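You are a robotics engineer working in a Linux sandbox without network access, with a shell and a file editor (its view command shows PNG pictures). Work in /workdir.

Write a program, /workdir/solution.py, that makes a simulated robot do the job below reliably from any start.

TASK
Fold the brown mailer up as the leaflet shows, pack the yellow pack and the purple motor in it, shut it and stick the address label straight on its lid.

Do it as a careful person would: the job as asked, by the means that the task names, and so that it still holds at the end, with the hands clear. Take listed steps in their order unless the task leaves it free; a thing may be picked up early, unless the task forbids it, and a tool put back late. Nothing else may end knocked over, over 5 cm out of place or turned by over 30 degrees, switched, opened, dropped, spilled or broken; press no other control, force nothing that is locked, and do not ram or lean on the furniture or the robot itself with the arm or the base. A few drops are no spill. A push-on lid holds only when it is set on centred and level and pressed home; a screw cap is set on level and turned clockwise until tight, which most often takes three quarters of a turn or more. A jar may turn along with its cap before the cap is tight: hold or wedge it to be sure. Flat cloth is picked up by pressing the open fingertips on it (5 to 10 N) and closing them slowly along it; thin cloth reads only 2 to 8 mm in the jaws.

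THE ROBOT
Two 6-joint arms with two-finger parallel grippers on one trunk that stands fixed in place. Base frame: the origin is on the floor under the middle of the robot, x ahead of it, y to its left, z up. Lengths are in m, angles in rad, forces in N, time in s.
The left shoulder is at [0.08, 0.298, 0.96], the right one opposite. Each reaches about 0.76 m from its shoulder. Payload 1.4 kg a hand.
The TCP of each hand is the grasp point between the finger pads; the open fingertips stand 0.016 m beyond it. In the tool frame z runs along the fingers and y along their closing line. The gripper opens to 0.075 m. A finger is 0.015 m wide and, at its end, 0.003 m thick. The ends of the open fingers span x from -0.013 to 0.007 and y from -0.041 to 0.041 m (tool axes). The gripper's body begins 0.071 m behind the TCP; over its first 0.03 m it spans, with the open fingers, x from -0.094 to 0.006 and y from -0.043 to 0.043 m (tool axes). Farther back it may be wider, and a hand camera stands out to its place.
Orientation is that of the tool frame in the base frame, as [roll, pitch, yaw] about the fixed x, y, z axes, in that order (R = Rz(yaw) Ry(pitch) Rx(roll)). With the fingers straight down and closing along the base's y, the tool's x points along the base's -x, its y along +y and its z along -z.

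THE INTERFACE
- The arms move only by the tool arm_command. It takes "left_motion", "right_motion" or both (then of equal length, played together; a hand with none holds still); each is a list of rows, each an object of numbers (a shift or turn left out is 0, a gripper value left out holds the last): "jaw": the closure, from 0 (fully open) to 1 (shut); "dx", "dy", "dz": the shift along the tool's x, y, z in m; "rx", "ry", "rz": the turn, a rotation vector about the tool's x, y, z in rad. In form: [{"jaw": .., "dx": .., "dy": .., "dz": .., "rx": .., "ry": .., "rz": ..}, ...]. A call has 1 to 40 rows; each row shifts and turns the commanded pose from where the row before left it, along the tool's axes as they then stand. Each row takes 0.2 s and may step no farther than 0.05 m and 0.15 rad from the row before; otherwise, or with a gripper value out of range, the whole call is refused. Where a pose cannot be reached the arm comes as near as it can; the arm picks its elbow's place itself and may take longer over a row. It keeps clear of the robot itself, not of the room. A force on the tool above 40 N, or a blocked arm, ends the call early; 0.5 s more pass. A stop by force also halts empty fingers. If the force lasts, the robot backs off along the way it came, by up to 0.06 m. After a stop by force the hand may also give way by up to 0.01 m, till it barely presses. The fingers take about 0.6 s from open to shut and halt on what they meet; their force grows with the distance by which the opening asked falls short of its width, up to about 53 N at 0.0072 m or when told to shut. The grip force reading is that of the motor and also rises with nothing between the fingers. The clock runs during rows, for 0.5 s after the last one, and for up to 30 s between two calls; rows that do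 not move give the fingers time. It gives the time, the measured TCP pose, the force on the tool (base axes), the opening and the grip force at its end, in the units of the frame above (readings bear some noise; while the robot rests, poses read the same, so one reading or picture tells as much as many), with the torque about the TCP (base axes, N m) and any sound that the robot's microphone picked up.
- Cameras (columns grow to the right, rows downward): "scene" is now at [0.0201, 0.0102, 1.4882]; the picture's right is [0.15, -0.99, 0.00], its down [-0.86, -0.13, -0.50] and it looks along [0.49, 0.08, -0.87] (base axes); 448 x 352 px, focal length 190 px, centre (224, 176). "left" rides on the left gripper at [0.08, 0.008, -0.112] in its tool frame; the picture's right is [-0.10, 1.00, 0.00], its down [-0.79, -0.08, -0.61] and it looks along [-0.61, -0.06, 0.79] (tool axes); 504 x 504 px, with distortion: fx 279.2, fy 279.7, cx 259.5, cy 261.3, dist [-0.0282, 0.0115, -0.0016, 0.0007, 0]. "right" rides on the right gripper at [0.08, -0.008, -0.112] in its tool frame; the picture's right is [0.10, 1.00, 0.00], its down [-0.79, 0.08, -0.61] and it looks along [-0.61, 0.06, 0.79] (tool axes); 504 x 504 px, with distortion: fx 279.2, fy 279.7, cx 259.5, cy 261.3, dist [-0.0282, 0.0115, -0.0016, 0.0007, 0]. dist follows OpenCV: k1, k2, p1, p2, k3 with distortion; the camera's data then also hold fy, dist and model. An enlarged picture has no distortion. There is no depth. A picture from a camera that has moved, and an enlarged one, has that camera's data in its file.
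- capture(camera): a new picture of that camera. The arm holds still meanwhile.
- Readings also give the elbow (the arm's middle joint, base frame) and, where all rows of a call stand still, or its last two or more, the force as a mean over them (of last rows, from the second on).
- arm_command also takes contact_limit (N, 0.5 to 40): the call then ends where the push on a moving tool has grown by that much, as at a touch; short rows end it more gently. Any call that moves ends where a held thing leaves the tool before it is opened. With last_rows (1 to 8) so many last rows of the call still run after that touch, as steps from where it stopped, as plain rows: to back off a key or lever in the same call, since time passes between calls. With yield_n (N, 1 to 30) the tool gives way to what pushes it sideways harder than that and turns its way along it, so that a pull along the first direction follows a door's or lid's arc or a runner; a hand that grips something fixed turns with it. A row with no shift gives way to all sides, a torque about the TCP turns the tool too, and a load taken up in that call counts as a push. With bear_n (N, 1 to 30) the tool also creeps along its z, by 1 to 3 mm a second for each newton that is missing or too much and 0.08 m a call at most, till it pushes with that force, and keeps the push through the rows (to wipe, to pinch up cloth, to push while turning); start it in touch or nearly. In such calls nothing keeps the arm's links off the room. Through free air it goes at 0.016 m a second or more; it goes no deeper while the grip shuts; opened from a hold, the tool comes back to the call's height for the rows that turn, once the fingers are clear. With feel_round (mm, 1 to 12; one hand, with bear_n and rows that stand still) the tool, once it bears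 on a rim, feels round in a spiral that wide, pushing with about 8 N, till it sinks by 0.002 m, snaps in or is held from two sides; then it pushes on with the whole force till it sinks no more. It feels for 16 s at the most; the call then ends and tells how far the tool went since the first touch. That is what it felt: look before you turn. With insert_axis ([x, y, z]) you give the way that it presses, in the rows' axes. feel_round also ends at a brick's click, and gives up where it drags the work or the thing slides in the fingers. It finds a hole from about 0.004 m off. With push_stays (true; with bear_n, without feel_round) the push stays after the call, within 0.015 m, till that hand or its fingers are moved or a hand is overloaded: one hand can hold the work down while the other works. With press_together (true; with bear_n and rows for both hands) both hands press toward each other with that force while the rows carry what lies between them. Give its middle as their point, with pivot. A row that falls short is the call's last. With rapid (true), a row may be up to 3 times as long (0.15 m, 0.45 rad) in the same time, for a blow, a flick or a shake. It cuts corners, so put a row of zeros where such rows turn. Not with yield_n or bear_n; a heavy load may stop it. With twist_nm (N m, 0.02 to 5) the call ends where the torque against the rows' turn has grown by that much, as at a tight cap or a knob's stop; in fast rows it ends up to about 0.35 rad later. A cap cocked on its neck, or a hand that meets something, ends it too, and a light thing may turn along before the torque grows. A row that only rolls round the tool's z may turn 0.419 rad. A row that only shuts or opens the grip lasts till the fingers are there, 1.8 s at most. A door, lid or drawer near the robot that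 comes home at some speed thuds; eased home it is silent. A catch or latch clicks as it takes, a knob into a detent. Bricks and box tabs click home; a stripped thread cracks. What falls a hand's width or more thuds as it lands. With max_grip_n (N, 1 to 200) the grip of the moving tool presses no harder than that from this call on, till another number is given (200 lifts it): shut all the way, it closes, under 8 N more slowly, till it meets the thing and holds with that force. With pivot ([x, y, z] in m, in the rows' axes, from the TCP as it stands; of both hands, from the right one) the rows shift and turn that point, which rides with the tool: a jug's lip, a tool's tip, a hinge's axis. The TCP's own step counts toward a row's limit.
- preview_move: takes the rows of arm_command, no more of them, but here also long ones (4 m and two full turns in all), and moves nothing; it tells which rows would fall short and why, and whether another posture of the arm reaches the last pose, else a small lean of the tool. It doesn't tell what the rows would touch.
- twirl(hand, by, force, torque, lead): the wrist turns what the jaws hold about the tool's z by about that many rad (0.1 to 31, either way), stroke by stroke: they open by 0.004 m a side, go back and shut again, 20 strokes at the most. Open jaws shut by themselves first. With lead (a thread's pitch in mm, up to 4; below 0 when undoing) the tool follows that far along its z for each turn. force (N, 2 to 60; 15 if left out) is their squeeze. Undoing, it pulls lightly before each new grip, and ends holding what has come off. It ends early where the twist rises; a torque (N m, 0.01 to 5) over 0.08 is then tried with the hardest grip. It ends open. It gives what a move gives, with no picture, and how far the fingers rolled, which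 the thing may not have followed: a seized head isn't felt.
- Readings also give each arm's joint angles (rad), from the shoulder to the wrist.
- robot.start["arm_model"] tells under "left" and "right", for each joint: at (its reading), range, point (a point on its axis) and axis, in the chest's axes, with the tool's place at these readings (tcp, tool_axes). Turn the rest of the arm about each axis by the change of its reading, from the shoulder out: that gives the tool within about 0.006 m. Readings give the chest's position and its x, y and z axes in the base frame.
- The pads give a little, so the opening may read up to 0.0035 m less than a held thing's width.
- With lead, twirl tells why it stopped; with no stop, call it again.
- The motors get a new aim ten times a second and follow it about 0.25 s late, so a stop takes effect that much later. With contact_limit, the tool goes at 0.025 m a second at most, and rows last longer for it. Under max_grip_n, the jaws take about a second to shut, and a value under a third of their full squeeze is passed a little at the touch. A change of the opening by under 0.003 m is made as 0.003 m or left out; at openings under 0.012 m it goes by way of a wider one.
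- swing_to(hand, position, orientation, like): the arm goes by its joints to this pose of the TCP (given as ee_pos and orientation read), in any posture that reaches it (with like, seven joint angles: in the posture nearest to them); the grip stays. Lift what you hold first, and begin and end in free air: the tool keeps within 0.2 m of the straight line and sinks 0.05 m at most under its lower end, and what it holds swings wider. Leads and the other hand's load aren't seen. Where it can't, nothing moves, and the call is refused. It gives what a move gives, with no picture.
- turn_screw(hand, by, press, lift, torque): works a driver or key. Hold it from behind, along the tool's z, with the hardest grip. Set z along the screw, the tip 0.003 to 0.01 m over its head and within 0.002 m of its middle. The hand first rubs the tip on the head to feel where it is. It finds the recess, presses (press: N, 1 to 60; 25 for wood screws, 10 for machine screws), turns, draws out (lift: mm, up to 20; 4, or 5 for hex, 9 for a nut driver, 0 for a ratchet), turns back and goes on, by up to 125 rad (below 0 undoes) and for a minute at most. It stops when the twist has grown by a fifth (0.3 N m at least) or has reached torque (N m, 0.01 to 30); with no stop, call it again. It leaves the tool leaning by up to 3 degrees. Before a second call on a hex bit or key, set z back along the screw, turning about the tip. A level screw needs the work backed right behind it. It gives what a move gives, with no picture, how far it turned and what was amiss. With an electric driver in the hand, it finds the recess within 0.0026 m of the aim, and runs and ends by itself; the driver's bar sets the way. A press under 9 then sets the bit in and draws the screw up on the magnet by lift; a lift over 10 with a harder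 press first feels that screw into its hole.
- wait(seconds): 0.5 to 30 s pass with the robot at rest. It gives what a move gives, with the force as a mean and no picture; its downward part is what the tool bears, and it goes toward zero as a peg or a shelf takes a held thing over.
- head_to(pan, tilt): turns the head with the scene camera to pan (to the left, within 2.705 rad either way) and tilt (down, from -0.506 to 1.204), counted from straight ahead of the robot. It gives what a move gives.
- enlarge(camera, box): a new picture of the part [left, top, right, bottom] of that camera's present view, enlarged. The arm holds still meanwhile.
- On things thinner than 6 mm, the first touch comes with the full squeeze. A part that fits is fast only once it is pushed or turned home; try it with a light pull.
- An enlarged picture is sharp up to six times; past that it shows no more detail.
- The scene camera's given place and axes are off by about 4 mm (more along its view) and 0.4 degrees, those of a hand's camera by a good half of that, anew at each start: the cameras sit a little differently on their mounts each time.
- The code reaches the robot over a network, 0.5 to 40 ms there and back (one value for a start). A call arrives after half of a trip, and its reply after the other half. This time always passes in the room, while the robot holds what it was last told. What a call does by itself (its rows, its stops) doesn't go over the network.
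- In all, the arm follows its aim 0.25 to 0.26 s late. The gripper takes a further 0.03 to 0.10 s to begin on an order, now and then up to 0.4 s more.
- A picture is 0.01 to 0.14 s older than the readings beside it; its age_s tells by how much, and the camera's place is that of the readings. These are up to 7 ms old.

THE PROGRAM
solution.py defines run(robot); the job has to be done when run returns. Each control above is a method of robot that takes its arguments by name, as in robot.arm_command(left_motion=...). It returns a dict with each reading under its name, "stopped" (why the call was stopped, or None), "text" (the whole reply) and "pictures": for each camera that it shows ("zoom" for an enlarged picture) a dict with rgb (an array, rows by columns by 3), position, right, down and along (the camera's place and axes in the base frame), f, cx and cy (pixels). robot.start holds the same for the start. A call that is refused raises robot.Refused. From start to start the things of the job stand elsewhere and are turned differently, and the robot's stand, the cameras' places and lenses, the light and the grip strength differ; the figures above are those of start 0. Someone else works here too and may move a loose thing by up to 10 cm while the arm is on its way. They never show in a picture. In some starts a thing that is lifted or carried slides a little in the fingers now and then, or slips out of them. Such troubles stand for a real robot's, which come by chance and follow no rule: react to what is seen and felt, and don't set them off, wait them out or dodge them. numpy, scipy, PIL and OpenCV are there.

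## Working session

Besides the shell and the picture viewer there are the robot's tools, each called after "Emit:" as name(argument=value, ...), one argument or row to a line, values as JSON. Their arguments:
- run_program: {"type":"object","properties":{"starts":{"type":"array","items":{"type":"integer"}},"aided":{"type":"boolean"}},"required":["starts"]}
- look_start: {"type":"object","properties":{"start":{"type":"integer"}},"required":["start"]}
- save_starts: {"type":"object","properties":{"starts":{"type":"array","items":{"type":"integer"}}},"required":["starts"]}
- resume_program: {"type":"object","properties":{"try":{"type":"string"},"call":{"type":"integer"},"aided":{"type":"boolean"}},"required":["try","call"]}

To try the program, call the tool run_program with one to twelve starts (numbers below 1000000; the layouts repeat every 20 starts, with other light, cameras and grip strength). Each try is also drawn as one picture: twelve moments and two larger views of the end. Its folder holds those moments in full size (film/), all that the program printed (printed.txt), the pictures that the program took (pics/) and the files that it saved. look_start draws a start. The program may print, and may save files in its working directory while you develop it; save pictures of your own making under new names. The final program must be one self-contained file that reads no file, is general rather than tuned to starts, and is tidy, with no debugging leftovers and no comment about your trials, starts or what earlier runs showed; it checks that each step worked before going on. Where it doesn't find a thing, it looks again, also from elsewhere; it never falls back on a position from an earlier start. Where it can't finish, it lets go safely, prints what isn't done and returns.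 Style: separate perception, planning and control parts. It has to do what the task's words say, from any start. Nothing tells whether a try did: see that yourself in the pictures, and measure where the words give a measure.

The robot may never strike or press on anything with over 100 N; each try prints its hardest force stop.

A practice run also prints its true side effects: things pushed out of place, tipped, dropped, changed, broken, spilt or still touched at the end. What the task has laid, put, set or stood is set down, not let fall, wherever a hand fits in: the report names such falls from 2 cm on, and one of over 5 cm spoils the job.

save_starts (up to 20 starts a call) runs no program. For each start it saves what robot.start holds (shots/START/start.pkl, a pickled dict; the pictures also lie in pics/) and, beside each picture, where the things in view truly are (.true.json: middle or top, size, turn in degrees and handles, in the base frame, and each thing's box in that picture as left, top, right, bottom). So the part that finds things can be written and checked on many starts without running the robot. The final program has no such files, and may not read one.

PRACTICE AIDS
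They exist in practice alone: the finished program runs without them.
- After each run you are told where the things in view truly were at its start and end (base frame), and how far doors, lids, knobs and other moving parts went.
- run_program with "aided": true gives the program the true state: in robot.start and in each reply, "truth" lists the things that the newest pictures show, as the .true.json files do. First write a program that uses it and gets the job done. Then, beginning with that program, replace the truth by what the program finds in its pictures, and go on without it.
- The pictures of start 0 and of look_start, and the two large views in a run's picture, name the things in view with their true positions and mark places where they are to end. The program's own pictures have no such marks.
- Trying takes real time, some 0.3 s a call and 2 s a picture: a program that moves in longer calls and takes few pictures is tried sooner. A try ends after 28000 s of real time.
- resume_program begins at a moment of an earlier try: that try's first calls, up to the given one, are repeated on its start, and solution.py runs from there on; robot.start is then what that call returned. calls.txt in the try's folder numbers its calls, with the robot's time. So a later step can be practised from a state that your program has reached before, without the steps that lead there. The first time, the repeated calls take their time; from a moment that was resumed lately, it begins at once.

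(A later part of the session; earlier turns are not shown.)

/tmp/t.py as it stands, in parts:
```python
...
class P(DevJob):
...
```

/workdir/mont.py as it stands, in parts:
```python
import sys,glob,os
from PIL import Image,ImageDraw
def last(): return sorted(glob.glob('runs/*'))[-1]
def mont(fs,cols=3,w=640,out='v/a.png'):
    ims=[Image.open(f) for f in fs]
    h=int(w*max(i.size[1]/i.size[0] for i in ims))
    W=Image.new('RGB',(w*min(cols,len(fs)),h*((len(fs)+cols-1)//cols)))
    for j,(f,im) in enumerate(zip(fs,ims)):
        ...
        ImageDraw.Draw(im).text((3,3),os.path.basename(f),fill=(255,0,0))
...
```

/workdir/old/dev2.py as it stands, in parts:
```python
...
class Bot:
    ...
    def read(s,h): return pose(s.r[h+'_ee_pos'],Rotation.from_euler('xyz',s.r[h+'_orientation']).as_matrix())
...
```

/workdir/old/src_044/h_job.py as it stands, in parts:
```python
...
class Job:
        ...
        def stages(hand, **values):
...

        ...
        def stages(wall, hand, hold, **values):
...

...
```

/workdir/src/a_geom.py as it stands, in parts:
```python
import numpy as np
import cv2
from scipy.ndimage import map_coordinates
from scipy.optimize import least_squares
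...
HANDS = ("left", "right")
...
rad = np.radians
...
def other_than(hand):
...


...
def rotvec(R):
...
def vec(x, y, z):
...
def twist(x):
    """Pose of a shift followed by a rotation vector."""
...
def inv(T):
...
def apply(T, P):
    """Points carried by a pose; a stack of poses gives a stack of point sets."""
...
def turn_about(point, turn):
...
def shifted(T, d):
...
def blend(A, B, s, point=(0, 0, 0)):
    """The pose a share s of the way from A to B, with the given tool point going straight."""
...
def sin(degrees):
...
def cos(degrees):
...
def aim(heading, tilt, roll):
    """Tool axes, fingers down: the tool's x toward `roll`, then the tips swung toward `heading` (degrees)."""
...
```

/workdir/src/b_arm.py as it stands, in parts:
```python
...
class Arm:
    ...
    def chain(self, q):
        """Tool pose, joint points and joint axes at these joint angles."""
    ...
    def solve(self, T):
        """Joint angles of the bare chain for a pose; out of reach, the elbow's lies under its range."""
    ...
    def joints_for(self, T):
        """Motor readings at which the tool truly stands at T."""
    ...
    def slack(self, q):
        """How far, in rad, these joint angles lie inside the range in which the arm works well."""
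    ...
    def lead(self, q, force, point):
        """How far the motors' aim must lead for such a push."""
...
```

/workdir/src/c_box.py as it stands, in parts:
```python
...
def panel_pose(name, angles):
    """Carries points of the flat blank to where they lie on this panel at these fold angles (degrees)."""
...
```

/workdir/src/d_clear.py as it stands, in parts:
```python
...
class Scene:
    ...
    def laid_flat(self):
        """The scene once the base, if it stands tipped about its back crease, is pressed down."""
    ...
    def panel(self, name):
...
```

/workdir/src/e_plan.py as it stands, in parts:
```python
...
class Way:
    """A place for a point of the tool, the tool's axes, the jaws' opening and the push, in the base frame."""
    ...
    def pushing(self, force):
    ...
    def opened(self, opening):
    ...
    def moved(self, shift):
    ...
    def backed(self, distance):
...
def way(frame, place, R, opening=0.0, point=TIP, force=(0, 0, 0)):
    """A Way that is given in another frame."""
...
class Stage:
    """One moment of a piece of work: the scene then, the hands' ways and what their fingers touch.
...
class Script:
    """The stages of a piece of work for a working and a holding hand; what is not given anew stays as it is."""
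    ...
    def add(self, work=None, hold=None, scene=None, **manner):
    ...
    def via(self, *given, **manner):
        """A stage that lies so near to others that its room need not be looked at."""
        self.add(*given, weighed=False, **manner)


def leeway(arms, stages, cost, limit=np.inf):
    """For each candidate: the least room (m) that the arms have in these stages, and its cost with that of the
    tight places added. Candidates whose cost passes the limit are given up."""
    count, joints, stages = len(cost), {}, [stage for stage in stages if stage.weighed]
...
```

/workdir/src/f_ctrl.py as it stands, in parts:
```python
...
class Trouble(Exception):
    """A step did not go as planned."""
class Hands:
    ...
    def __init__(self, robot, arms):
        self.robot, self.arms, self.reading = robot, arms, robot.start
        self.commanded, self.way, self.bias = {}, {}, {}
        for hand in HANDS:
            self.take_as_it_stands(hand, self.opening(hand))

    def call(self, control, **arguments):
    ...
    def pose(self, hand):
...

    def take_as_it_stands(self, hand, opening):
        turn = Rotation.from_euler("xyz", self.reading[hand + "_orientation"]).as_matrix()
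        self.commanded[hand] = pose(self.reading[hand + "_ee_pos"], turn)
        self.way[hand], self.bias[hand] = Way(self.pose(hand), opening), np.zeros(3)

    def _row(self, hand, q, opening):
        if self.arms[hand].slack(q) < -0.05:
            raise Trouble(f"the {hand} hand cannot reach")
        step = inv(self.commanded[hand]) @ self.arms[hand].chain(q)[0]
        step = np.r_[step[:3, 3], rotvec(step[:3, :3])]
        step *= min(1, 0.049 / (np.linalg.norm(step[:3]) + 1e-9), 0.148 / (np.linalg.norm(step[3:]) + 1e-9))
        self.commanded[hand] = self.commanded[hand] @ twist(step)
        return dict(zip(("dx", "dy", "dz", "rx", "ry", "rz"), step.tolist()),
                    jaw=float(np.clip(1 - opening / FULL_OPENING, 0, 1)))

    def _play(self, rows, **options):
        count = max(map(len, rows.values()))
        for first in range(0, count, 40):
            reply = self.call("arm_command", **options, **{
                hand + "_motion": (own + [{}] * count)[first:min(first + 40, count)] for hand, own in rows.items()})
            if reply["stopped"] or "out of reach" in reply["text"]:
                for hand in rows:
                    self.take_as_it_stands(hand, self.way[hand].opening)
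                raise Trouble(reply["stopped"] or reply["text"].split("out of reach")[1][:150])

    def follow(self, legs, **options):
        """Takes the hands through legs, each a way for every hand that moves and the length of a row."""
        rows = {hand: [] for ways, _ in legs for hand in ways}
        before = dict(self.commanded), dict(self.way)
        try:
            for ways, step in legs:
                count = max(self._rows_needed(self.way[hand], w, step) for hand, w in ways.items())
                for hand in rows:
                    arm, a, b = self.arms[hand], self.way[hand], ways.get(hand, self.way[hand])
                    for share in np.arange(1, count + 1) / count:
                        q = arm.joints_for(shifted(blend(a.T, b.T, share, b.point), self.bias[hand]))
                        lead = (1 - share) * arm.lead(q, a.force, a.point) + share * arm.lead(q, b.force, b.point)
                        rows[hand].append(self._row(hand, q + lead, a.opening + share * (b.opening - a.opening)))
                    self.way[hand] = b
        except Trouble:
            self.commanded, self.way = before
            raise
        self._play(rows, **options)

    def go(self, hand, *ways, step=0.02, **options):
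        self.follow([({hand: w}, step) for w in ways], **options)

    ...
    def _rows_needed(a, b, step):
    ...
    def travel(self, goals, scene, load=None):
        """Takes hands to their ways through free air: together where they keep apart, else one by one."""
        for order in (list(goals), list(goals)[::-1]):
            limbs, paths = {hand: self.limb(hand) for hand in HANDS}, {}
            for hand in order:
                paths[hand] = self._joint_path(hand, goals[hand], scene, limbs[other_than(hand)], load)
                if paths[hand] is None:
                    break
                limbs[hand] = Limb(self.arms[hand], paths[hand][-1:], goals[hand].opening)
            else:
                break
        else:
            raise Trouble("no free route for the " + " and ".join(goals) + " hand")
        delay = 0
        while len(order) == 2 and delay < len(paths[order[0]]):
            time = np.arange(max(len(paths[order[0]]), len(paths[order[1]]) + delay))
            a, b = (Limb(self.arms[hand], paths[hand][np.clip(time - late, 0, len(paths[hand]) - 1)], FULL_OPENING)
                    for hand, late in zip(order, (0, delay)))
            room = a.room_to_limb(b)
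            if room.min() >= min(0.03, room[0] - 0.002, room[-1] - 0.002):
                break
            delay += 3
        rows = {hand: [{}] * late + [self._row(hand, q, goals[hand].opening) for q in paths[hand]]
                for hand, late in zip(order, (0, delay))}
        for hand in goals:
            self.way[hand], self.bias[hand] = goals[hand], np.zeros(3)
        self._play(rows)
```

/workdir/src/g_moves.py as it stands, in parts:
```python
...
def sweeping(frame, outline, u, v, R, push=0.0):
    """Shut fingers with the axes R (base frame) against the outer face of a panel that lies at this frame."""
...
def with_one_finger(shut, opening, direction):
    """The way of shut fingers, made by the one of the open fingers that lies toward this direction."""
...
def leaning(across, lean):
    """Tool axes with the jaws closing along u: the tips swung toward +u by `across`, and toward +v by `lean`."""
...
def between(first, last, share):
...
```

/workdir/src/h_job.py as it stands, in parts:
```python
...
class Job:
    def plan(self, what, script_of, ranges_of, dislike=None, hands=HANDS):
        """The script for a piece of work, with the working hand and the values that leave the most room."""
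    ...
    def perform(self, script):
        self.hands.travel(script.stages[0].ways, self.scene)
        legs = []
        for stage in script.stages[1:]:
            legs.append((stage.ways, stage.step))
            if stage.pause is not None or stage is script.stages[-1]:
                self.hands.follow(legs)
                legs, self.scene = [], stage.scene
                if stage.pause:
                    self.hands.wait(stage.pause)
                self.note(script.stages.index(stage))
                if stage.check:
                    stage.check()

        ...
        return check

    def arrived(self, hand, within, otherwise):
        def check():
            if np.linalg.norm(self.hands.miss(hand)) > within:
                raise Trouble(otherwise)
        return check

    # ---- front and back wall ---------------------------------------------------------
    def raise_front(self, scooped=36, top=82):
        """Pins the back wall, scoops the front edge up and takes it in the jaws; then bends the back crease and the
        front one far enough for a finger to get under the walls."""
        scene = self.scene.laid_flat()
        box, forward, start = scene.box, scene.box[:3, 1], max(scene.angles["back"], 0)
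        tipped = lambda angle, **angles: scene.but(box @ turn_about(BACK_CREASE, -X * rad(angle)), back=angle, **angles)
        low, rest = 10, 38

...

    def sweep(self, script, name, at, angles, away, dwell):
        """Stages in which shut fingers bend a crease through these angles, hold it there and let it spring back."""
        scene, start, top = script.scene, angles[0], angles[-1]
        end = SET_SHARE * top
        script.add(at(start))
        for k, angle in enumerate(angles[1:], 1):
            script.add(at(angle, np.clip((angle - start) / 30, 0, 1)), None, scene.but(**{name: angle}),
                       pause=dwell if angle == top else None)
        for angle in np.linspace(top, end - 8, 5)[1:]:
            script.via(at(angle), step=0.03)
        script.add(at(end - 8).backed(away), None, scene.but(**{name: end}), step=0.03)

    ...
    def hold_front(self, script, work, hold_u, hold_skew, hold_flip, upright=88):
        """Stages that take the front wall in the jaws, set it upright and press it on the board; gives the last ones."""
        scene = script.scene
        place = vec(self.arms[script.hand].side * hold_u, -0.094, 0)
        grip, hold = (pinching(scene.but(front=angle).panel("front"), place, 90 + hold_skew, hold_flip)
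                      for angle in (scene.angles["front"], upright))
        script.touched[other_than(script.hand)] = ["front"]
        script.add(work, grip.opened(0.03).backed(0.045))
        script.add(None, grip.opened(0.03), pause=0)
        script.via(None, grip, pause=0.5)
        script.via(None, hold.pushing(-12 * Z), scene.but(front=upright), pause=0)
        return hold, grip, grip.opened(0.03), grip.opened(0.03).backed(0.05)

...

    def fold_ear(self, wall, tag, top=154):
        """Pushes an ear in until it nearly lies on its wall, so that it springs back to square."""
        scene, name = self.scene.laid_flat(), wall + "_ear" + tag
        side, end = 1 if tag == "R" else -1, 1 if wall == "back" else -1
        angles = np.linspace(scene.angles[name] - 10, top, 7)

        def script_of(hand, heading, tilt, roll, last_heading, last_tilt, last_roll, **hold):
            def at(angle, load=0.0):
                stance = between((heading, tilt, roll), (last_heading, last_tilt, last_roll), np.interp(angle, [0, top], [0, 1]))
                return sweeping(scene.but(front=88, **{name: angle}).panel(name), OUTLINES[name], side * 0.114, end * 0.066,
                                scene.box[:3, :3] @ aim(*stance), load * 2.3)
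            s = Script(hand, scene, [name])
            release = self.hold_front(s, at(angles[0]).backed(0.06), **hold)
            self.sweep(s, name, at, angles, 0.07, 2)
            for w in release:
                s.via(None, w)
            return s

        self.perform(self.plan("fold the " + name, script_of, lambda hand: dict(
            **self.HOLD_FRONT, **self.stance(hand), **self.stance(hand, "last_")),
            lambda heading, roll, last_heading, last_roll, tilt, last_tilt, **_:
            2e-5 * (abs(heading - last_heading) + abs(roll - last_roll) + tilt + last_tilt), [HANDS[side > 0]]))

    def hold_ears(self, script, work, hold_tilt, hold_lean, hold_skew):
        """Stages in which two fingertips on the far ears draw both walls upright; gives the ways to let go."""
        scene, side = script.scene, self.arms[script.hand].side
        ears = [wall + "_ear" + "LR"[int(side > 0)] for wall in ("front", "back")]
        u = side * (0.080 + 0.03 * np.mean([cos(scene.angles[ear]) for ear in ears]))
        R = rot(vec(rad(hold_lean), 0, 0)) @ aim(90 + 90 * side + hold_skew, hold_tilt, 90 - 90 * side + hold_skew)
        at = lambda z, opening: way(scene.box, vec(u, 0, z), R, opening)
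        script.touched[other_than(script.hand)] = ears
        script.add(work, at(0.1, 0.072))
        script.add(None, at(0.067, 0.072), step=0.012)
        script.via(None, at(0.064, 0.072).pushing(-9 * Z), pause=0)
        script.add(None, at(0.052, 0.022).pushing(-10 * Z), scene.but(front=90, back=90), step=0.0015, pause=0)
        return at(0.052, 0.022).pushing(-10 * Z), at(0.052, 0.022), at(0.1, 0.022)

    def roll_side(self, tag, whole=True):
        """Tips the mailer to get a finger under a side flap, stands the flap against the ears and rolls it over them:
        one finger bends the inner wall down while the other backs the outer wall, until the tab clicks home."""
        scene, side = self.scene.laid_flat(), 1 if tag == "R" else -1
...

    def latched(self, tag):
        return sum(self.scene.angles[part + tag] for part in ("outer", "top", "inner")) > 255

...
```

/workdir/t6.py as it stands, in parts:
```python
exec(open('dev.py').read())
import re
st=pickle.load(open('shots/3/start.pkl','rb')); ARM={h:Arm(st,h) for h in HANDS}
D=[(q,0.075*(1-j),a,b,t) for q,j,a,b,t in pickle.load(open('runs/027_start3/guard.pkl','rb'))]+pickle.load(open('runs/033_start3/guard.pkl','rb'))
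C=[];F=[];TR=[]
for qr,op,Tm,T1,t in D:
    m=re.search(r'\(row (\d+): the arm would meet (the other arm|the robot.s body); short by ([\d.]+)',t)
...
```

View /workdir/start0/pics/000_scene.png

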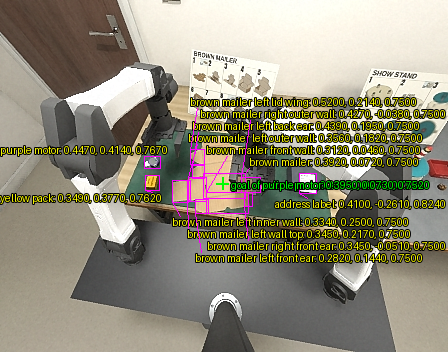

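```bash
cd /workdir && python3 mont.py 'pics/*zoom.png' 3 520 && cat runs/053_start3/printed.txt | cut -c1-220 | head -60; cat /tmp/t.py
```

```text
6
plan move the mailer left u=0.028 skew=-0.0587 flip=0.663 room 19 cost 1 5.0s
1 o30/20 back=60 beR=-1 front=81 feR=-1 | 406 -10 -85.0 t0 l err[2, -1, 2] F[3, 0, 1] r err[-2, -2, -3] F[0, 1, -1]
2 o3/20 back=60 beR=-1 front=81 feR=-1 | 406 -10 -85.0 t0 l err[1, -1, 2] F[-1, -1, 0] r err[-2, -2, -3] F[0, 2, -1]
7 o3/20 back=60 beR=-1 front=81 feR=-1 | 384 21 -90.0 t0 l err[0, -1, 1] F[-1, -1, 0] r err[-2, -2, -3] F[0, 1, -1]
9 o30/20 back=60 beR=-1 front=81 feR=-1 | 384 21 -90.0 t0 l err[-1, 1, -3] F[0, 1, -1] r err[-2, -2, -3] F[1, 0, 0]
look t=210 back=61 beL=83 front=81 feL=91 wingL=-14 wingR=8 | 384 21 -90.0 t0
plan fold the front_earR right hold_u=0.0545 hold_skew=-19.6 hold_flip=0.775 heading=192 tilt=26.8 roll=-26.6 last_heading=197 last_tilt=47.3 last_roll=-26.3 room 17 cost 2 2.8s
1 o30/0 back=60 beR=-1 front=81 feR=-1 | 384 21 -90.0 t0 l err[2, 0, 1] F[-1, 1, 1] r err[1, 0, -1] F[1, 0, 0]
2 o3/0 back=61 beR=-1 front=81 feR=-1 | 384 21 -90.0 t0 l err[1, 0, 1] F[0, -1, 0] r err[1, 0, -1] F[1, 0, 0]
3 o3/0 back=61 beR=-1 front=88 feR=-1 | 384 21 -90.0 t0 l err[1, 0, 1] F[0, -2, 11] r err[1, 0, -1] F[1, 0, 0]
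10 o3/0 back=61 beR=-1 front=88 feR=160 | 384 22 -90.0 t0 l err[2, 0, 1] F[0, -1, 12] r err[1, -5, -1] F[2, 1, 0]
19 o30/0 back=61 beR=-1 front=81 feR=90 | 384 22 -90.0 t0 l err[0, -1, -2] F[1, -1, -1] r err[-1, -2, -4] F[0, 0, 1]
look t=234 back=61 beL=83 front=81 feL=91 feR=90 wingL=-14 wingR=8 | 384 22 -90.0 t0
plan fold the back_earR right hold_u=0.0406 hold_skew=-12.8 hold_flip=0.0592 heading=176 tilt=44.7 roll=-100 last_heading=131 last_tilt=39.7 last_roll=-95.3 room 13 cost 4 3.1s
1 o30/0 back=61 beR=-1 front=81 feR=90 | 384 22 -90.0 t0 l err[1, 2, 3] F[0, 0, 1] r err[4, 1, 1] F[0, 0, 0]
2 o2/0 back=61 beR=-1 front=82 feR=90 | 385 22 -90.0 t0 l err[1, 0, 1] F[0, 1, 0] r err[4, 1, 1] F[0, 0, 0]
3 o2/0 back=62 beR=-1 front=87 feR=90 | 384 22 -90.0 t0 l err[2, 1, 1] F[0, -1, 12] r err[4, 1, 1] F[0, 0, 0]
10 o3/0 back=66 beR=121 front=87 feR=90 | 389 26 -87.0 t0 l err[2, 2, 2] F[0, 0, 10] r err[11, 6, -2] F[2, -2, 0]
19 o30/0 back=70 beR=66 front=81 feR=90 | 386 24 -89.0 t0 l err[1, -2, -2] F[-1, 1, -1] r err[-2, 3, -4] F[0, 1, 0]
look t=258 back=70 beL=83 beR=66 front=81 feL=91 feR=90 wingL=-14 wingR=40 | 386 24 -89.0 t0
plan roll the side wall left v=-9.41e-07 lean=5.23 first_lean=0 first_across=56.2 across=28.8 hold_u=0.055 hold_skew=10.5 hold_flip=-0.0573 room 17 cost 1 4.2s
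1 o11/30 back=70 front=81 innerL=-0 outerL=1 topL=0 | 386 24 -89.0 t0 l err[-1, -3, 2] F[1, 0, 0] r err[-1, 0, 2] F[0, 0, 0]
2 o11/3 back=70 front=81 innerL=-0 outerL=1 topL=0 | 386 24 -89.0 t0 l err[-1, -3, 2] F[0, -1, 0] r err[-1, 0, 1] F[0, 0, 0]
3 o11/3 back=70 front=88 innerL=-0 outerL=1 topL=0 | 386 24 -89.0 t0 l err[-1, -3, 2] F[1, -1, 0] r err[-3, -1, 2] F[2, -1, 11]
7 o11/3 back=70 front=88 innerL=7 outerL=20 topL=8 | 386 22 -90.0 t0 l err[2, -2, 1] F[-1, 1, -3] r err[0, 0, 2] F[2, -1, 2]
8 o11/3 back=70 front=88 innerL=7 outerL=21 topL=8 | 386 22 -90.0 t0 l err[2, -2, 1] F[-1, 0, 0] r err[-2, -1, 2] F[3, -1, 16]
20 o70/30 back=70 front=81 innerL=13 outerL=45 topL=22 | 386 22 -89.0 t0 l err[1, 0, 1] F[1, 1, 0] r err[-1, -1, -5] F[0, -1, -1]
look t=284 back=70 beL=83 beR=66 front=81 feL=91 feR=90 innerL=13 outerL=44 topL=22 wingL=-14 wingR=40 | 386 22 -89.0 t0
MARK  97 t=284
plan roll the side wall left v=0.005 lean=36.9 first_lean=0 first_across=45.3 across=36 hold_tilt=35 hold_lean=15 hold_skew=-10 room 4 cost 157 7.0s
1 o42/72 back=70 beR=66 front=83 feR=96 innerL=13 outerL=43 topL=22 | 386 22 -89.0 t0 l err[-1, 0, 0] F[0, -1, 0] r err[-4, 5, 6] F[0, 0, 1]
2 o42/72 back=70 beR=66 front=81 feR=90 innerL=13 outerL=43 topL=22 | 386 22 -90.0 t0 l err[-1, 0, 0] F[0, 0, 0] r err[30, -41, -41] F[1, 0, -1]
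3 o42/22 back=70 beR=66 front=81 feR=90 innerL=13 outerL=43 topL=22 | 386 22 -90.0 t0 l err[-1, 0, 0] F[-1, -2, 0] r err[33, -44, -41] F[0, -1, 2]
4 o42/22 back=70 beR=66 front=81 feR=90 innerL=13 outerL=43 topL=22 | 386 22 -90.0 t0 l err[0, 1, 1] F[0, 0, 2] r err[33, -44, -41] F[0, 0, 1]
5 o70/22 back=70 beR=66 front=81 feR=90 innerL=13 outerL=61 topL=22 | 384 19 -88.0 t0 l err[4, -2, 1] F[-1, 1, -1] r err[31, -45, -41] F[0, 0, 0]
6 o70/22 back=70 beR=66 front=81 feR=90 innerL=14 outerL=68 topL=24 | 383 12 -87.0 t0 l err[2, -2, -1] F[0, 3, -1] r err[30, -45, -41] F[0, 0, 0]
7 o70/22 back=70 beR=66 front=81 feR=90 innerL=15 outerL=75 topL=26 | 383 4 -85.0 t0 l err[1, -4, -3] F[0, 3, 0] r err[29, -46, -41] F[0, 1, 0]
8 o70/22 back=70 beR=66 front=81 feR=90 innerL=18 outerL=84 topL=32 | 383 4 -85.0 t0 l err[1, -4, -4] F[0, 2, 1] r err[29, -46, -41] F[1, 0, 0]
9 o70/22 back=70 beR=66 front=81 feR=90 innerL=24 outerL=87 topL=42 | 383 4 -85.0 t0 l err[1, -3, 0] F[1, -1, 3] r err[29, -46, -41] F[-1, 0, 0]
10 o70/22 back=70 beR=66 front=81 feR=90 innerL=30 outerL=89 topL=60 | 383 4 -85.0 t0 l err[-1, -2, -1] F[-1, -1, 2] r err[29, -46, -41] F[1, -1, 1]
11 o52/22 back=70 beR=66 front=81 feR=90 innerL=49 outerL=87 topL=75 | 383 4 -85.0 t0 l err[4, -2, 5] F[1, 0, 4] r err[29, -46, -41] F[1, 0, 0]
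12 o50/22 back=70 beR=66 front=81 feR=90 innerL=70 outerL=88 topL=72 | 383 7 -85.0 t0 l err[5, 0, 4] F[0, 1, 2] r err[29, -46, -41] F[0, 0, 1]
13 o39/22 back=70 beR=66 front=81 feR=90 innerL=85 outerL=88 topL=69 | 382 15 -85.0 t0 l err[6, -2, 2] F[-1, -1, 2] r err[29, -46, -41] F[-1, 0, 0]
TEXT ['stopped in row 4 (left hand): the held thing left the tool; the commanded pose is now the measured one']
TROUBLE stopped in row 4 (left hand): the held thing left the tool; the commanded pose is now the measured one
look t=317 back=69 beL=89 beR=66 front=80 feL=89 feR=89 innerL=107 outerL=89 outerR=2 topL=59 wingL=-14 wingR=40 | 267 279 -93.0 t58
Traceback (most recent call last):
  File "solution.py", line 10, in run
    j.attempt_step(j.roll_side,'L',tries=1); j.b.mark()
    ~~~~~~~~~~~~~~^^^^^^^^^^^^^^^^^^^^^^^^^
  File "<string>", line 97, in attempt_step
<run_path>.Trouble: gave up
exec(open('/workdir/dev.py').read())
os.environ['WHY']='1'
class P(DevJob):
    def __init__(s,n,S):
        s.arms=cached_arms(n)[1]; s.scene=S; s.attempt=0
    def perform(s,script): s.scene=script.stages[-1].scene
S=start_scene(3); 
def at(x,y,yaw,**a): return S.but(pose([x,y,0.7505],rot(Z*rad(yaw))),**a)
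ears=dict(front_earL=88,front_earR=88,back_earL=85,back_earR=85)
```

View /workdir/v/a.png

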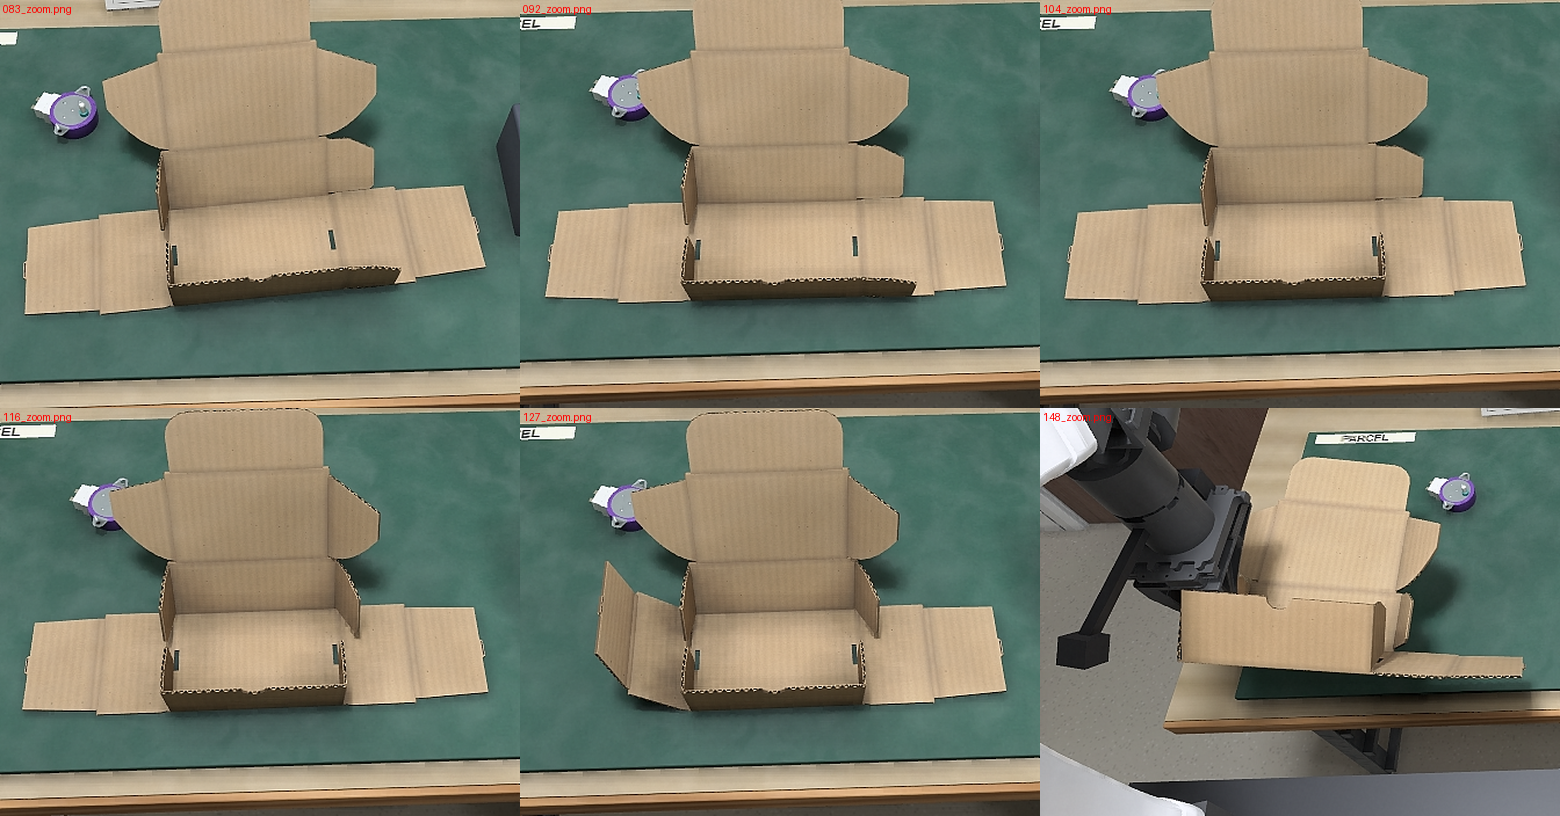

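```bash
cd /workdir && python3 - <<'E'
import re
p='src/f_ctrl.py'; s=open(p).read()
a=s.index('    def _row(self'); b=s.index('    def go(self')
s=s[:a]+'''    def _row(self, hand, q, opening):
        step = inv(self.commanded[hand]) @ self.arms[hand].chain(q)[0]
        step = np.r_[step[:3, 3], rotvec(step[:3, :3])]
        step *= min(1, 0.049 / (np.linalg.norm(step[:3]) + 1e-9), 0.148 / (np.linalg.norm(step[3:]) + 1e-9))
        self.commanded[hand] = self.commanded[hand] @ twist(step)
        return dict(zip(("dx", "dy", "dz", "rx", "ry", "rz"), step.tolist()),
                    jaw=float(np.clip(1 - opening / FULL_OPENING, 0, 1)))

    def _play(self, aims, carrying=False, **options):
        """Plays each hand's aims, which are joint angles and an opening. Card that slides between the fingers makes
        the robot stop as for a lost load; unless something is carried, the rest is played on."""
        count, done = max(map(len, aims.values())), 0
        for _ in range(count // 40 + 5):
            reply = self.call("arm_command", **options, **{
                hand + "_motion": [self._row(hand, *own[min(k, len(own) - 1)]) for k in range(done, min(done + 40, count))]
                for hand, own in aims.items()})
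            self.sounds += re.findall(r"click|thud", reply["text"])
            stop = reply["stopped"] or "out of reach" in reply["text"] and "a pose is out of reach"
            if stop:
                for hand in aims:
                    self.take_as_it_stands(hand, self.way[hand])
                if carrying or "left the tool" not in stop:
                    break
                done, count = done + max(int(re.search(r"row (\\d+)", reply["text"])[1]) - 1, 0), count + 1
            else:
                done += 40
                if done >= count:
                    return
        self.way.update({hand: Way(self.pose(hand), self.way[hand].opening) for hand in aims})
        raise Trouble(stop)

    def follow(self, legs, **options):
        """Takes the hands through legs, each a way for every hand that moves and the length of a row."""
        aims, last = {hand: [] for ways, _ in legs for hand in ways}, dict(self.way)
        for ways, step in legs:
            count = max(self._rows_needed(last[hand], w, step) for hand, w in ways.items())
            for hand in aims:
                arm, a, b = self.arms[hand], last[hand], ways.get(hand, last[hand])
                for share in np.arange(1, count + 1) / count:
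                    q = arm.joints_for(shifted(blend(a.T, b.T, share, b.point), self.bias[hand]))
                    q = q + (1 - share) * arm.lead(q, a.force, a.point) + share * arm.lead(q, b.force, b.point)
                    if arm.slack(q) < -0.05:
                        raise Trouble(f"the {hand} hand cannot reach")
                    aims[hand].append((q, a.opening + share * (b.opening - a.opening)))
                last[hand] = b
        self.way = last
        self._play(aims, **options)

'''+s[b:]
s=s.replace('''        self.commanded, self.way, self.bias = {}, {}, {}
        for hand in HANDS:
            self.take_as_it_stands(hand, self.opening(hand))
''','''        self.commanded, self.way, self.bias, self.sounds = {}, {}, {}, []
        for hand in HANDS:
            self.take_as_it_stands(hand, Way(self.pose(hand), self.opening(hand)))
''')
s=s.replace('''    def take_as_it_stands(self, hand, opening):''','''    def take_as_it_stands(self, hand, way):''')
s=s.replace('''        self.way[hand], self.bias[hand] = Way(self.pose(hand), opening), np.zeros(3)
''','''        self.way[hand], self.bias[hand] = way, np.zeros(3)
''')
a=s.index('        rows = {hand: [{}] * late')
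s=s[:a]+'''        aims = {hand: [(self.arms[hand].solve(self.commanded[hand]), self.way[hand].opening)] * late
                + [(q, goals[hand].opening) for q in paths[hand]] for hand, late in zip(order, (0, delay))}
        for hand in goals:
            self.way[hand], self.bias[hand] = goals[hand], np.zeros(3)
        self._play(aims, carrying=load is not None)
'''
open(p,'w').write(s)
p='src/a_geom.py'; s=open(p).read(); s=s.replace('import numpy as np\nimport cv2\n','import re\n\nimport cv2\nimport numpy as np\n'); open(p,'w').write(s)

p='src/e_plan.py'; s=open(p).read()
s=s.replace('''        self.add(*given, weighed=False, **manner)
''','''        self.add(*given, weighed=False, **manner)

    def or_else(self, **angles):
        """The last stage has to leave room at these angles, too."""
        self.stages.append(Stage(self.scene.but(**angles), self.ways, self.touched, step=None))
''')
open(p,'w').write(s)

p='src/h_job.py'; s=open(p).read()
s=s.replace('''        for stage in script.stages[1:]:
            legs.append((stage.ways, stage.step))
            if stage.pause is not None or stage is script.stages[-1]:''','''        stages = [stage for stage in script.stages[1:] if stage.step]
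        for stage in stages:
            legs.append((stage.ways, stage.step))
            if stage.pause is not None or stage is stages[-1]:''')
s=s.replace('''    # ---- front and back wall''','''    def gripped(self, hand, what):
        def check():
            if self.hands.opening(hand) < 0.0012:
                raise Trouble(f"the jaws missed the {what}")
        return check

    # ---- front and back wall''')
s=s.replace('''    def sweep(self, script, name, at, angles, away, dwell):''','''    def sweep(self, script, name, at, angles, away, dwell, **or_else):''')
s=s.replace('''                       pause=dwell if angle == top else None)
''','''                       pause=dwell if angle == top else None)
            if or_else:
                script.or_else(**or_else)
''')
s=s.replace('''        script.via(None, grip, pause=0.5)
        script.via(None, hold.pushing(-12''','''        script.via(None, grip, pause=0.5, check=self.gripped(other_than(script.hand), "front wall"))
        script.via(None, hold.pushing(-12''')
a=s.index('    def fold_ear'); b=s.index('    def latched')
s=s[:a]+'''    def fold_ear(self, wall, tag, top=154):
        """Pushes an ear in until it nearly lies on its wall, so that it springs back to square."""
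        scene, name = self.scene.laid_flat(), wall + "_ear" + tag
        side, end = 1 if tag == "R" else -1, 1 if wall == "back" else -1
        angles = np.linspace(scene.angles[name] - 10, top, 7)
        leant = scene.angles["back"]

        def script_of(hand, heading, tilt, roll, last_heading, last_tilt, last_roll, turn_at, **hold):
            def at(angle, load=0.0):
                stance = between((heading, tilt, roll), (last_heading, last_tilt, last_roll), np.clip(0.5 + (angle - turn_at) / 130, 0, 1))
                then = scene.but(front=88, back=np.interp(angle, [20, 130], [leant, 64]), **{name: angle})
                return sweeping(then.panel(name), OUTLINES[name], side * 0.114, end * 0.066, scene.box[:3, :3] @ aim(*stance), load * 2.3)
            s = Script(hand, scene, [name])
            release = self.hold_front(s, at(angles[0]).backed(0.06), **hold)
            self.sweep(s, name, at, angles, 0.07, 2, **({"back": 80 if leant < 70 else 60} if wall == "back" else {}))
            for w in release:
                s.via(None, w)
            return s

        self.perform(self.plan("fold the " + name, script_of, lambda hand: dict(
            **self.HOLD_FRONT, **self.stance(hand), **self.stance(hand, "last_"), turn_at=(50, 100)),
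            lambda heading, roll, last_heading, last_roll, tilt, last_tilt, **_:
            1e-5 * (abs(heading - last_heading) + abs(roll - last_roll) + tilt + last_tilt), [HANDS[side > 0]]))

    def stand_back_wall(self):
        """Folding the back ears leaves their wall leaning: a push on a wing from behind sets it up again."""
        scene = self.scene.laid_flat()
        start = scene.angles["back"] - 9

        def script_of(hand, u, heading, tilt, roll, **hold):
            side = -self.arms[hand].side
            wing = "wing" + "LR"[int(side > 0)]
            at = lambda angle, push=0.0: sweeping(scene.but(back=angle).panel(wing), OUTLINES[wing], side * u, 0.172,
                                                  scene.box[:3, :3] @ aim(heading, tilt, roll), push)
            s = Script(hand, scene, [wing])
            release = self.hold_front(s, at(start).backed(0.05), **hold)
            s.add(at(start))
            s.add(at(97, 0.8), None, s.scene.but(back=97), step=0.012, pause=1)
            s.via(at(85), step=0.008)
            s.add(at(74), None, s.scene.but(back=80), step=0.004)
            s.add(at(74).backed(0.05))
            for w in release:
                s.via(None, w)
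            return s

        self.perform(self.plan("set the back wall up", script_of, lambda hand: dict(
            **self.HOLD_FRONT, u=(0.1, 0.115), **self.stance(hand, tilt=(20, 70))), lambda u, **_: 0.1 * u))

    def roll_side(self, tag):
        """Tips the mailer to get a finger under a side flap, stands the flap against the ears and rolls it over them:
        one finger bends the inner wall down while the other backs the outer wall, until the tab clicks home."""
        scene, side = self.scene.laid_flat(), 1 if tag == "R" else -1
        box, inward = scene.box, -side * scene.box[:3, 0]
        names = [part + tag for part in ("outer", "top", "inner")]
        rest, kink = scene.angles[names[0]], scene.angles[names[1]] + scene.angles[names[2]]
        first = max(rest, 24)
        flat = rest + kink / 2 < first
        bent = lambda outer, over: scene.but(front=88, **dict(zip(names, (outer, min(0.7 * over, 90), max(0.3 * over, over - 90)))))
        tipping = box @ pose(0.016 * Z) @ turn_about(-side * 0.083 * X, -side * Y * rad(8)) @ inv(box)

        def script_of(hand, v, lean, first_lean, first_across, across, **hold):
            def pushed(outer, over, load=1.0):
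                share = np.interp(outer + over - kink, [62, 102], [0, 1])
                tilt, leant = between((first_across, first_lean), (across, lean), share)
                shut = sweeping(bent(outer, over).panel(names[2]), OUTLINES[names[2]], side * 0.199, v,
                                box[:3, :3] @ leaning(-side * tilt, leant), load * np.interp(over, [kink, kink + 50], [1.2, 2.8]))
                return with_one_finger(shut, np.interp(outer + over - kink, [36, 67], [0.012, 0.07]), inward)

            def straddled(over, gap, tilt, lever):
                tip = apply(panel_pose(names[2], bent(90, over).angles), vec(side * (0.155 + lever), 0, -CARD / 2))
                opening = (0.0845 + gap - side * tip[0]) / cos(tilt)
                R = leaning(-side * tilt, lean)
                return way(box, vec(tip[0], v, tip[2]), R, opening, pad(R, opening, side * X), -(2 + sin(over)) * Z)

            s = Script(hand, scene, names + ["front_ear" + tag, "back_ear" + tag])
            under = pushed(first - 0.1 * kink, kink - 5 - 0.1 * kink, 0)
            outside = under.moved(-0.04 * inward)
            release = self.hold_front(s, outside.moved(0.02 * Z), **hold)
            if flat:
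                s.via(None, release[0].moved(0 * Z))
                s.add(outside, Way(tipping @ release[0].T), s.scene.but(tipping @ box))
                s.add(under)
                s.add(pushed(first, kink + 10), release[0].pushing(-2 * Z), bent(first, kink + 10), step=0.008, pause=0)
                s.via(None, release[0].pushing(-14 * Z), pause=0)
            else:
                s.add(under)
            for outer in np.linspace(first, 91, 5)[1:]:
                s.add(pushed(outer, kink + 12), None, bent(outer, kink + 12))
            for outer, over in ((90, 45), (89, 70), (78, 90), (64, 104), (78, 102), (88, 98)):
                if over > kink + 12:
                    s.add(pushed(outer, over), None, bent(outer, over), step=0.012, pause=3 if outer < 70 else None)
            for over, gap, tilt, lever in ((112, 0.004, 18, 0.04), (130, 0.004, 10, 0.046), (150, 0.003, 0, 0.052)):
                s.add(straddled(over, gap, tilt, lever), None, bent(90, over), step=0.008)
            s.stages[-1].pause, s.stages[-1].check = 0, self.arrived(hand, 0.02, "the fingers did not get round the side wall")
            home = straddled(180, 0.003, -5, 0.047)
            s.add(home.opened(0.0105), None, bent(90, 180), step=0.004, pause=1)
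            s.via(home.opened(0.026).pushing(0 * Z), pause=0)
            s.add(home.opened(0.026).backed(0.07))
            for w in release[1:]:
                s.via(None, w)
            return s

        self.perform(self.plan("roll the side wall", script_of, lambda hand: dict(
            v=(-0.025, 0.005), lean=(0, 45), first_lean=(0, 35), first_across=(45, 58), across=(25, 40), **self.HOLD_FRONT),
            lambda v, lean, **_: 0.1 * abs(v) + 1e-4 * lean, [HANDS[side > 0]]))

'''+s[b:]
open(p,'w').write(s)
E
cat > /tmp/t1.py <<'E'
exec(open('/tmp/t.py').read())
p=P(3,at(0.385,0.02,-90,front=81,back=61,front_earL=90,front_earR=90,back_earL=83)); p.fold_ear('back','R')
p=P(3,at(0.385,0.02,-90,front=81,back=61,**ears)); p.stand_back_wall()
p=P(3,at(0.385,0.02,-90,front=81,back=80,**ears)); p.roll_side('L')
E
python3 /tmp/t1.py
```

```text
plan fold the back_earR right hold_u=0.0318 hold_skew=-38.3 hold_flip=0.201 heading=148 tilt=40.7 roll=-121 last_heading=105 last_tilt=38.7 last_roll=-92.1 turn_at=88.7 room 7 cost 21 4.7s
    0 r sl0.74/0.74 all16 fl53 tr146 feeder16 | l sl0.22/0.22 all87 fl90 tr95 front_earL87 arms 160/158
    1 r sl0.74/0.74 all16 fl53 tr146 feeder16 | l sl0.37/0.37 all21 fl55 tr93 front_earL21 arms 125/121
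    4 r sl0.78/0.78 all7 fl7 tr165 wingR8 | l sl0.46/0.46 all17 fl58 tr83 front17 arms 113/101
    5 r sl0.71/0.71 all18 fl24 tr128 back_earR18 | l sl0.46/0.46 all17 fl58 tr83 front17 arms 121/116
    6 r sl0.71/0.71 all15 fl24 tr128 wingR15 | l sl0.46/0.46 all17 fl58 tr83 front17 arms 121/116
    7 r sl0.56/0.55 all28 fl36 tr97 back_earR28 | l sl0.46/0.46 all17 fl58 tr83 front17 arms 115/107
    8 r sl0.56/0.55 all17 fl36 tr97 wingR17 | l sl0.46/0.46 all17 fl58 tr83 front17 arms 115/107
    9 r sl0.48/0.48 all29 fl43 tr79 back_earR29 | l sl0.46/0.46 all17 fl58 tr83 front17 arms 85/83
    10 r sl0.48/0.48 all11 fl43 tr79 wingR11 | l sl0.46/0.46 all17 fl58 tr83 front17 arms 85/83
    11 r sl0.49/0.49 all22 fl44 tr74 front_earR22 | l sl0.46/0.46 all17 fl58 tr83 front17 arms 70/72
    12 r sl0.49/0.49 all13 fl44 tr74 wingR13 | l sl0.46/0.46 all17 fl58 tr83 front17 arms 70/72
    13 r sl0.57/0.58 all10 fl42 tr79 front_earR10 | l sl0.46/0.46 all17 fl58 tr83 front17 arms 53/48
    14 r sl0.57/0.58 all10 fl42 tr79 front_earR10 | l sl0.46/0.46 all17 fl58 tr83 front17 arms 53/48
    15 r sl0.68/0.68 all10 fl37 tr85 front_earR10 | l sl0.46/0.46 all17 fl58 tr83 front17 arms 24/37
    16 r sl0.68/0.68 all10 fl37 tr85 wingR10 | l sl0.46/0.46 all17 fl58 tr83 front17 arms 24/37
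    21 r sl0.29/0.29 all62 fl97 tr58 feeder76 | l sl0.46/0.46 all17 fl58 tr83 front17 arms 94/102
plan set the back wall up left hold_u=0.028 hold_skew=20.6 hold_flip=-1 u=0.1 heading=-1.98 tilt=56 roll=-61.4 room 18 cost 10 3.9s
    0 l sl0.30/0.30 all67 fl90 tr264 pack67 | r sl0.43/0.43 all94 fl98 tr99 front94 arms 136/140
    1 l sl0.30/0.30 all67 fl90 tr264 pack67 | r sl0.57/0.57 all50 fl57 tr94 front_earR50 arms 106/110
    4 l sl0.29/0.29 all26 fl62 tr256 motor26 | r sl0.64/0.70 all19 fl60 tr91 front19 arms 81/69
    5 l sl0.29/0.29 all21 fl99 tr181 wingL21 | r sl0.64/0.70 all18 fl60 tr91 tuck18 arms 58/78
    7 l sl0.29/0.29 all35 fl90 tr224 motor35 | r sl0.64/0.70 all19 fl60 tr91 front19 arms 63/83
    8 l sl0.30/0.30 all78 fl117 tr236 pack78 | r sl0.64/0.70 all19 fl60 tr91 front19 arms 83/96
plan roll the side wall left v=-0.00326 lean=21 first_lean=19.2 first_across=58 across=26.1 hold_u=0.0456 hold_skew=35.4 hold_flip=-0.495 room 11 cost 5 8.8s
    0 l sl0.23/0.23 all48 fl48 tr60 pack83 | r sl0.28/0.28 all59 fl91 tr96 front_earR59 arms 228/227
    1 l sl0.23/0.23 all48 fl48 tr60 pack83 | r sl0.45/0.45 all21 fl55 tr94 front_earR21 arms 198/203
    5 l sl0.23/0.23 all28 fl28 tr59 pack84 | r sl0.43/0.43 all18 fl78 tr111 front18 arms 228/232
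    6 l sl0.25/0.25 all18 fl28 tr60 innerL18 | r sl0.43/0.43 all18 fl78 tr111 front18 arms 197/202
    7 l sl0.25/0.22 all24 fl46 tr60 innerL24 | r sl0.52/0.53 all18 fl58 tr106 front18 arms 166/167
    9 l sl0.26/0.24 all30 fl53 tr62 innerL30 | r sl0.52/0.55 all18 fl58 tr79 front18 arms 146/157
    10 l sl0.39/0.37 all38 fl59 tr62 innerL38 | r sl0.52/0.55 all18 fl58 tr79 front18 arms 127/138
    11 l sl0.33/0.33 all41 fl86 tr74 innerL41 | r sl0.52/0.55 all18 fl58 tr79 front18 arms 105/117
    12 l sl0.29/0.29 all42 fl102 tr83 innerL42 | r sl0.52/0.55 all18 fl58 tr79 front18 arms 73/94
    13 l sl0.34/0.35 all29 fl91 tr74 tuck29 | r sl0.52/0.55 all18 fl58 tr79 front18 arms 60/73
    14 l sl0.39/0.41 all26 fl75 tr66 tuck26 | r sl0.52/0.55 all18 fl58 tr79 front18 arms 55/63
    15 l sl0.40/0.42 all24 fl67 tr61 tuck24 | r sl0.52/0.55 all18 fl58 tr79 front18 arms 58/74
    16 l sl0.40/0.41 all32 fl63 tr59 tuck32 | r sl0.52/0.55 all18 fl58 tr79 front18 arms 68/85
    17 l sl0.44/0.45 all23 fl58 tr56 tuck23 | r sl0.52/0.55 all18 fl58 tr79 front18 arms 60/73
    18 l sl0.46/0.47 all20 fl54 tr54 wingL20 | r sl0.52/0.55 all18 fl58 tr79 front18 arms 57/67
    19 l sl0.50/0.51 all18 fl53 tr55 wingL18 | r sl0.52/0.55 all18 fl58 tr79 front18 arms 54/52
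    20 l sl0.56/0.57 all17 fl45 tr54 wingL17 | r sl0.52/0.55 all18 fl58 tr79 front18 arms 37/43
    21 l sl0.65/0.66 all16 fl38 tr54 outerL16 | r sl0.52/0.55 all18 fl58 tr79 front18 arms 19/37
    22 l sl0.67/0.68 all11 fl35 tr55 outerL11 | r sl0.52/0.55 all18 fl58 tr79 front18 arms 20/39
    24 l sl0.48/0.48 all43 fl100 tr60 tuck43 | r sl0.52/0.55 all18 fl58 tr79 front18 arms 30/39
```

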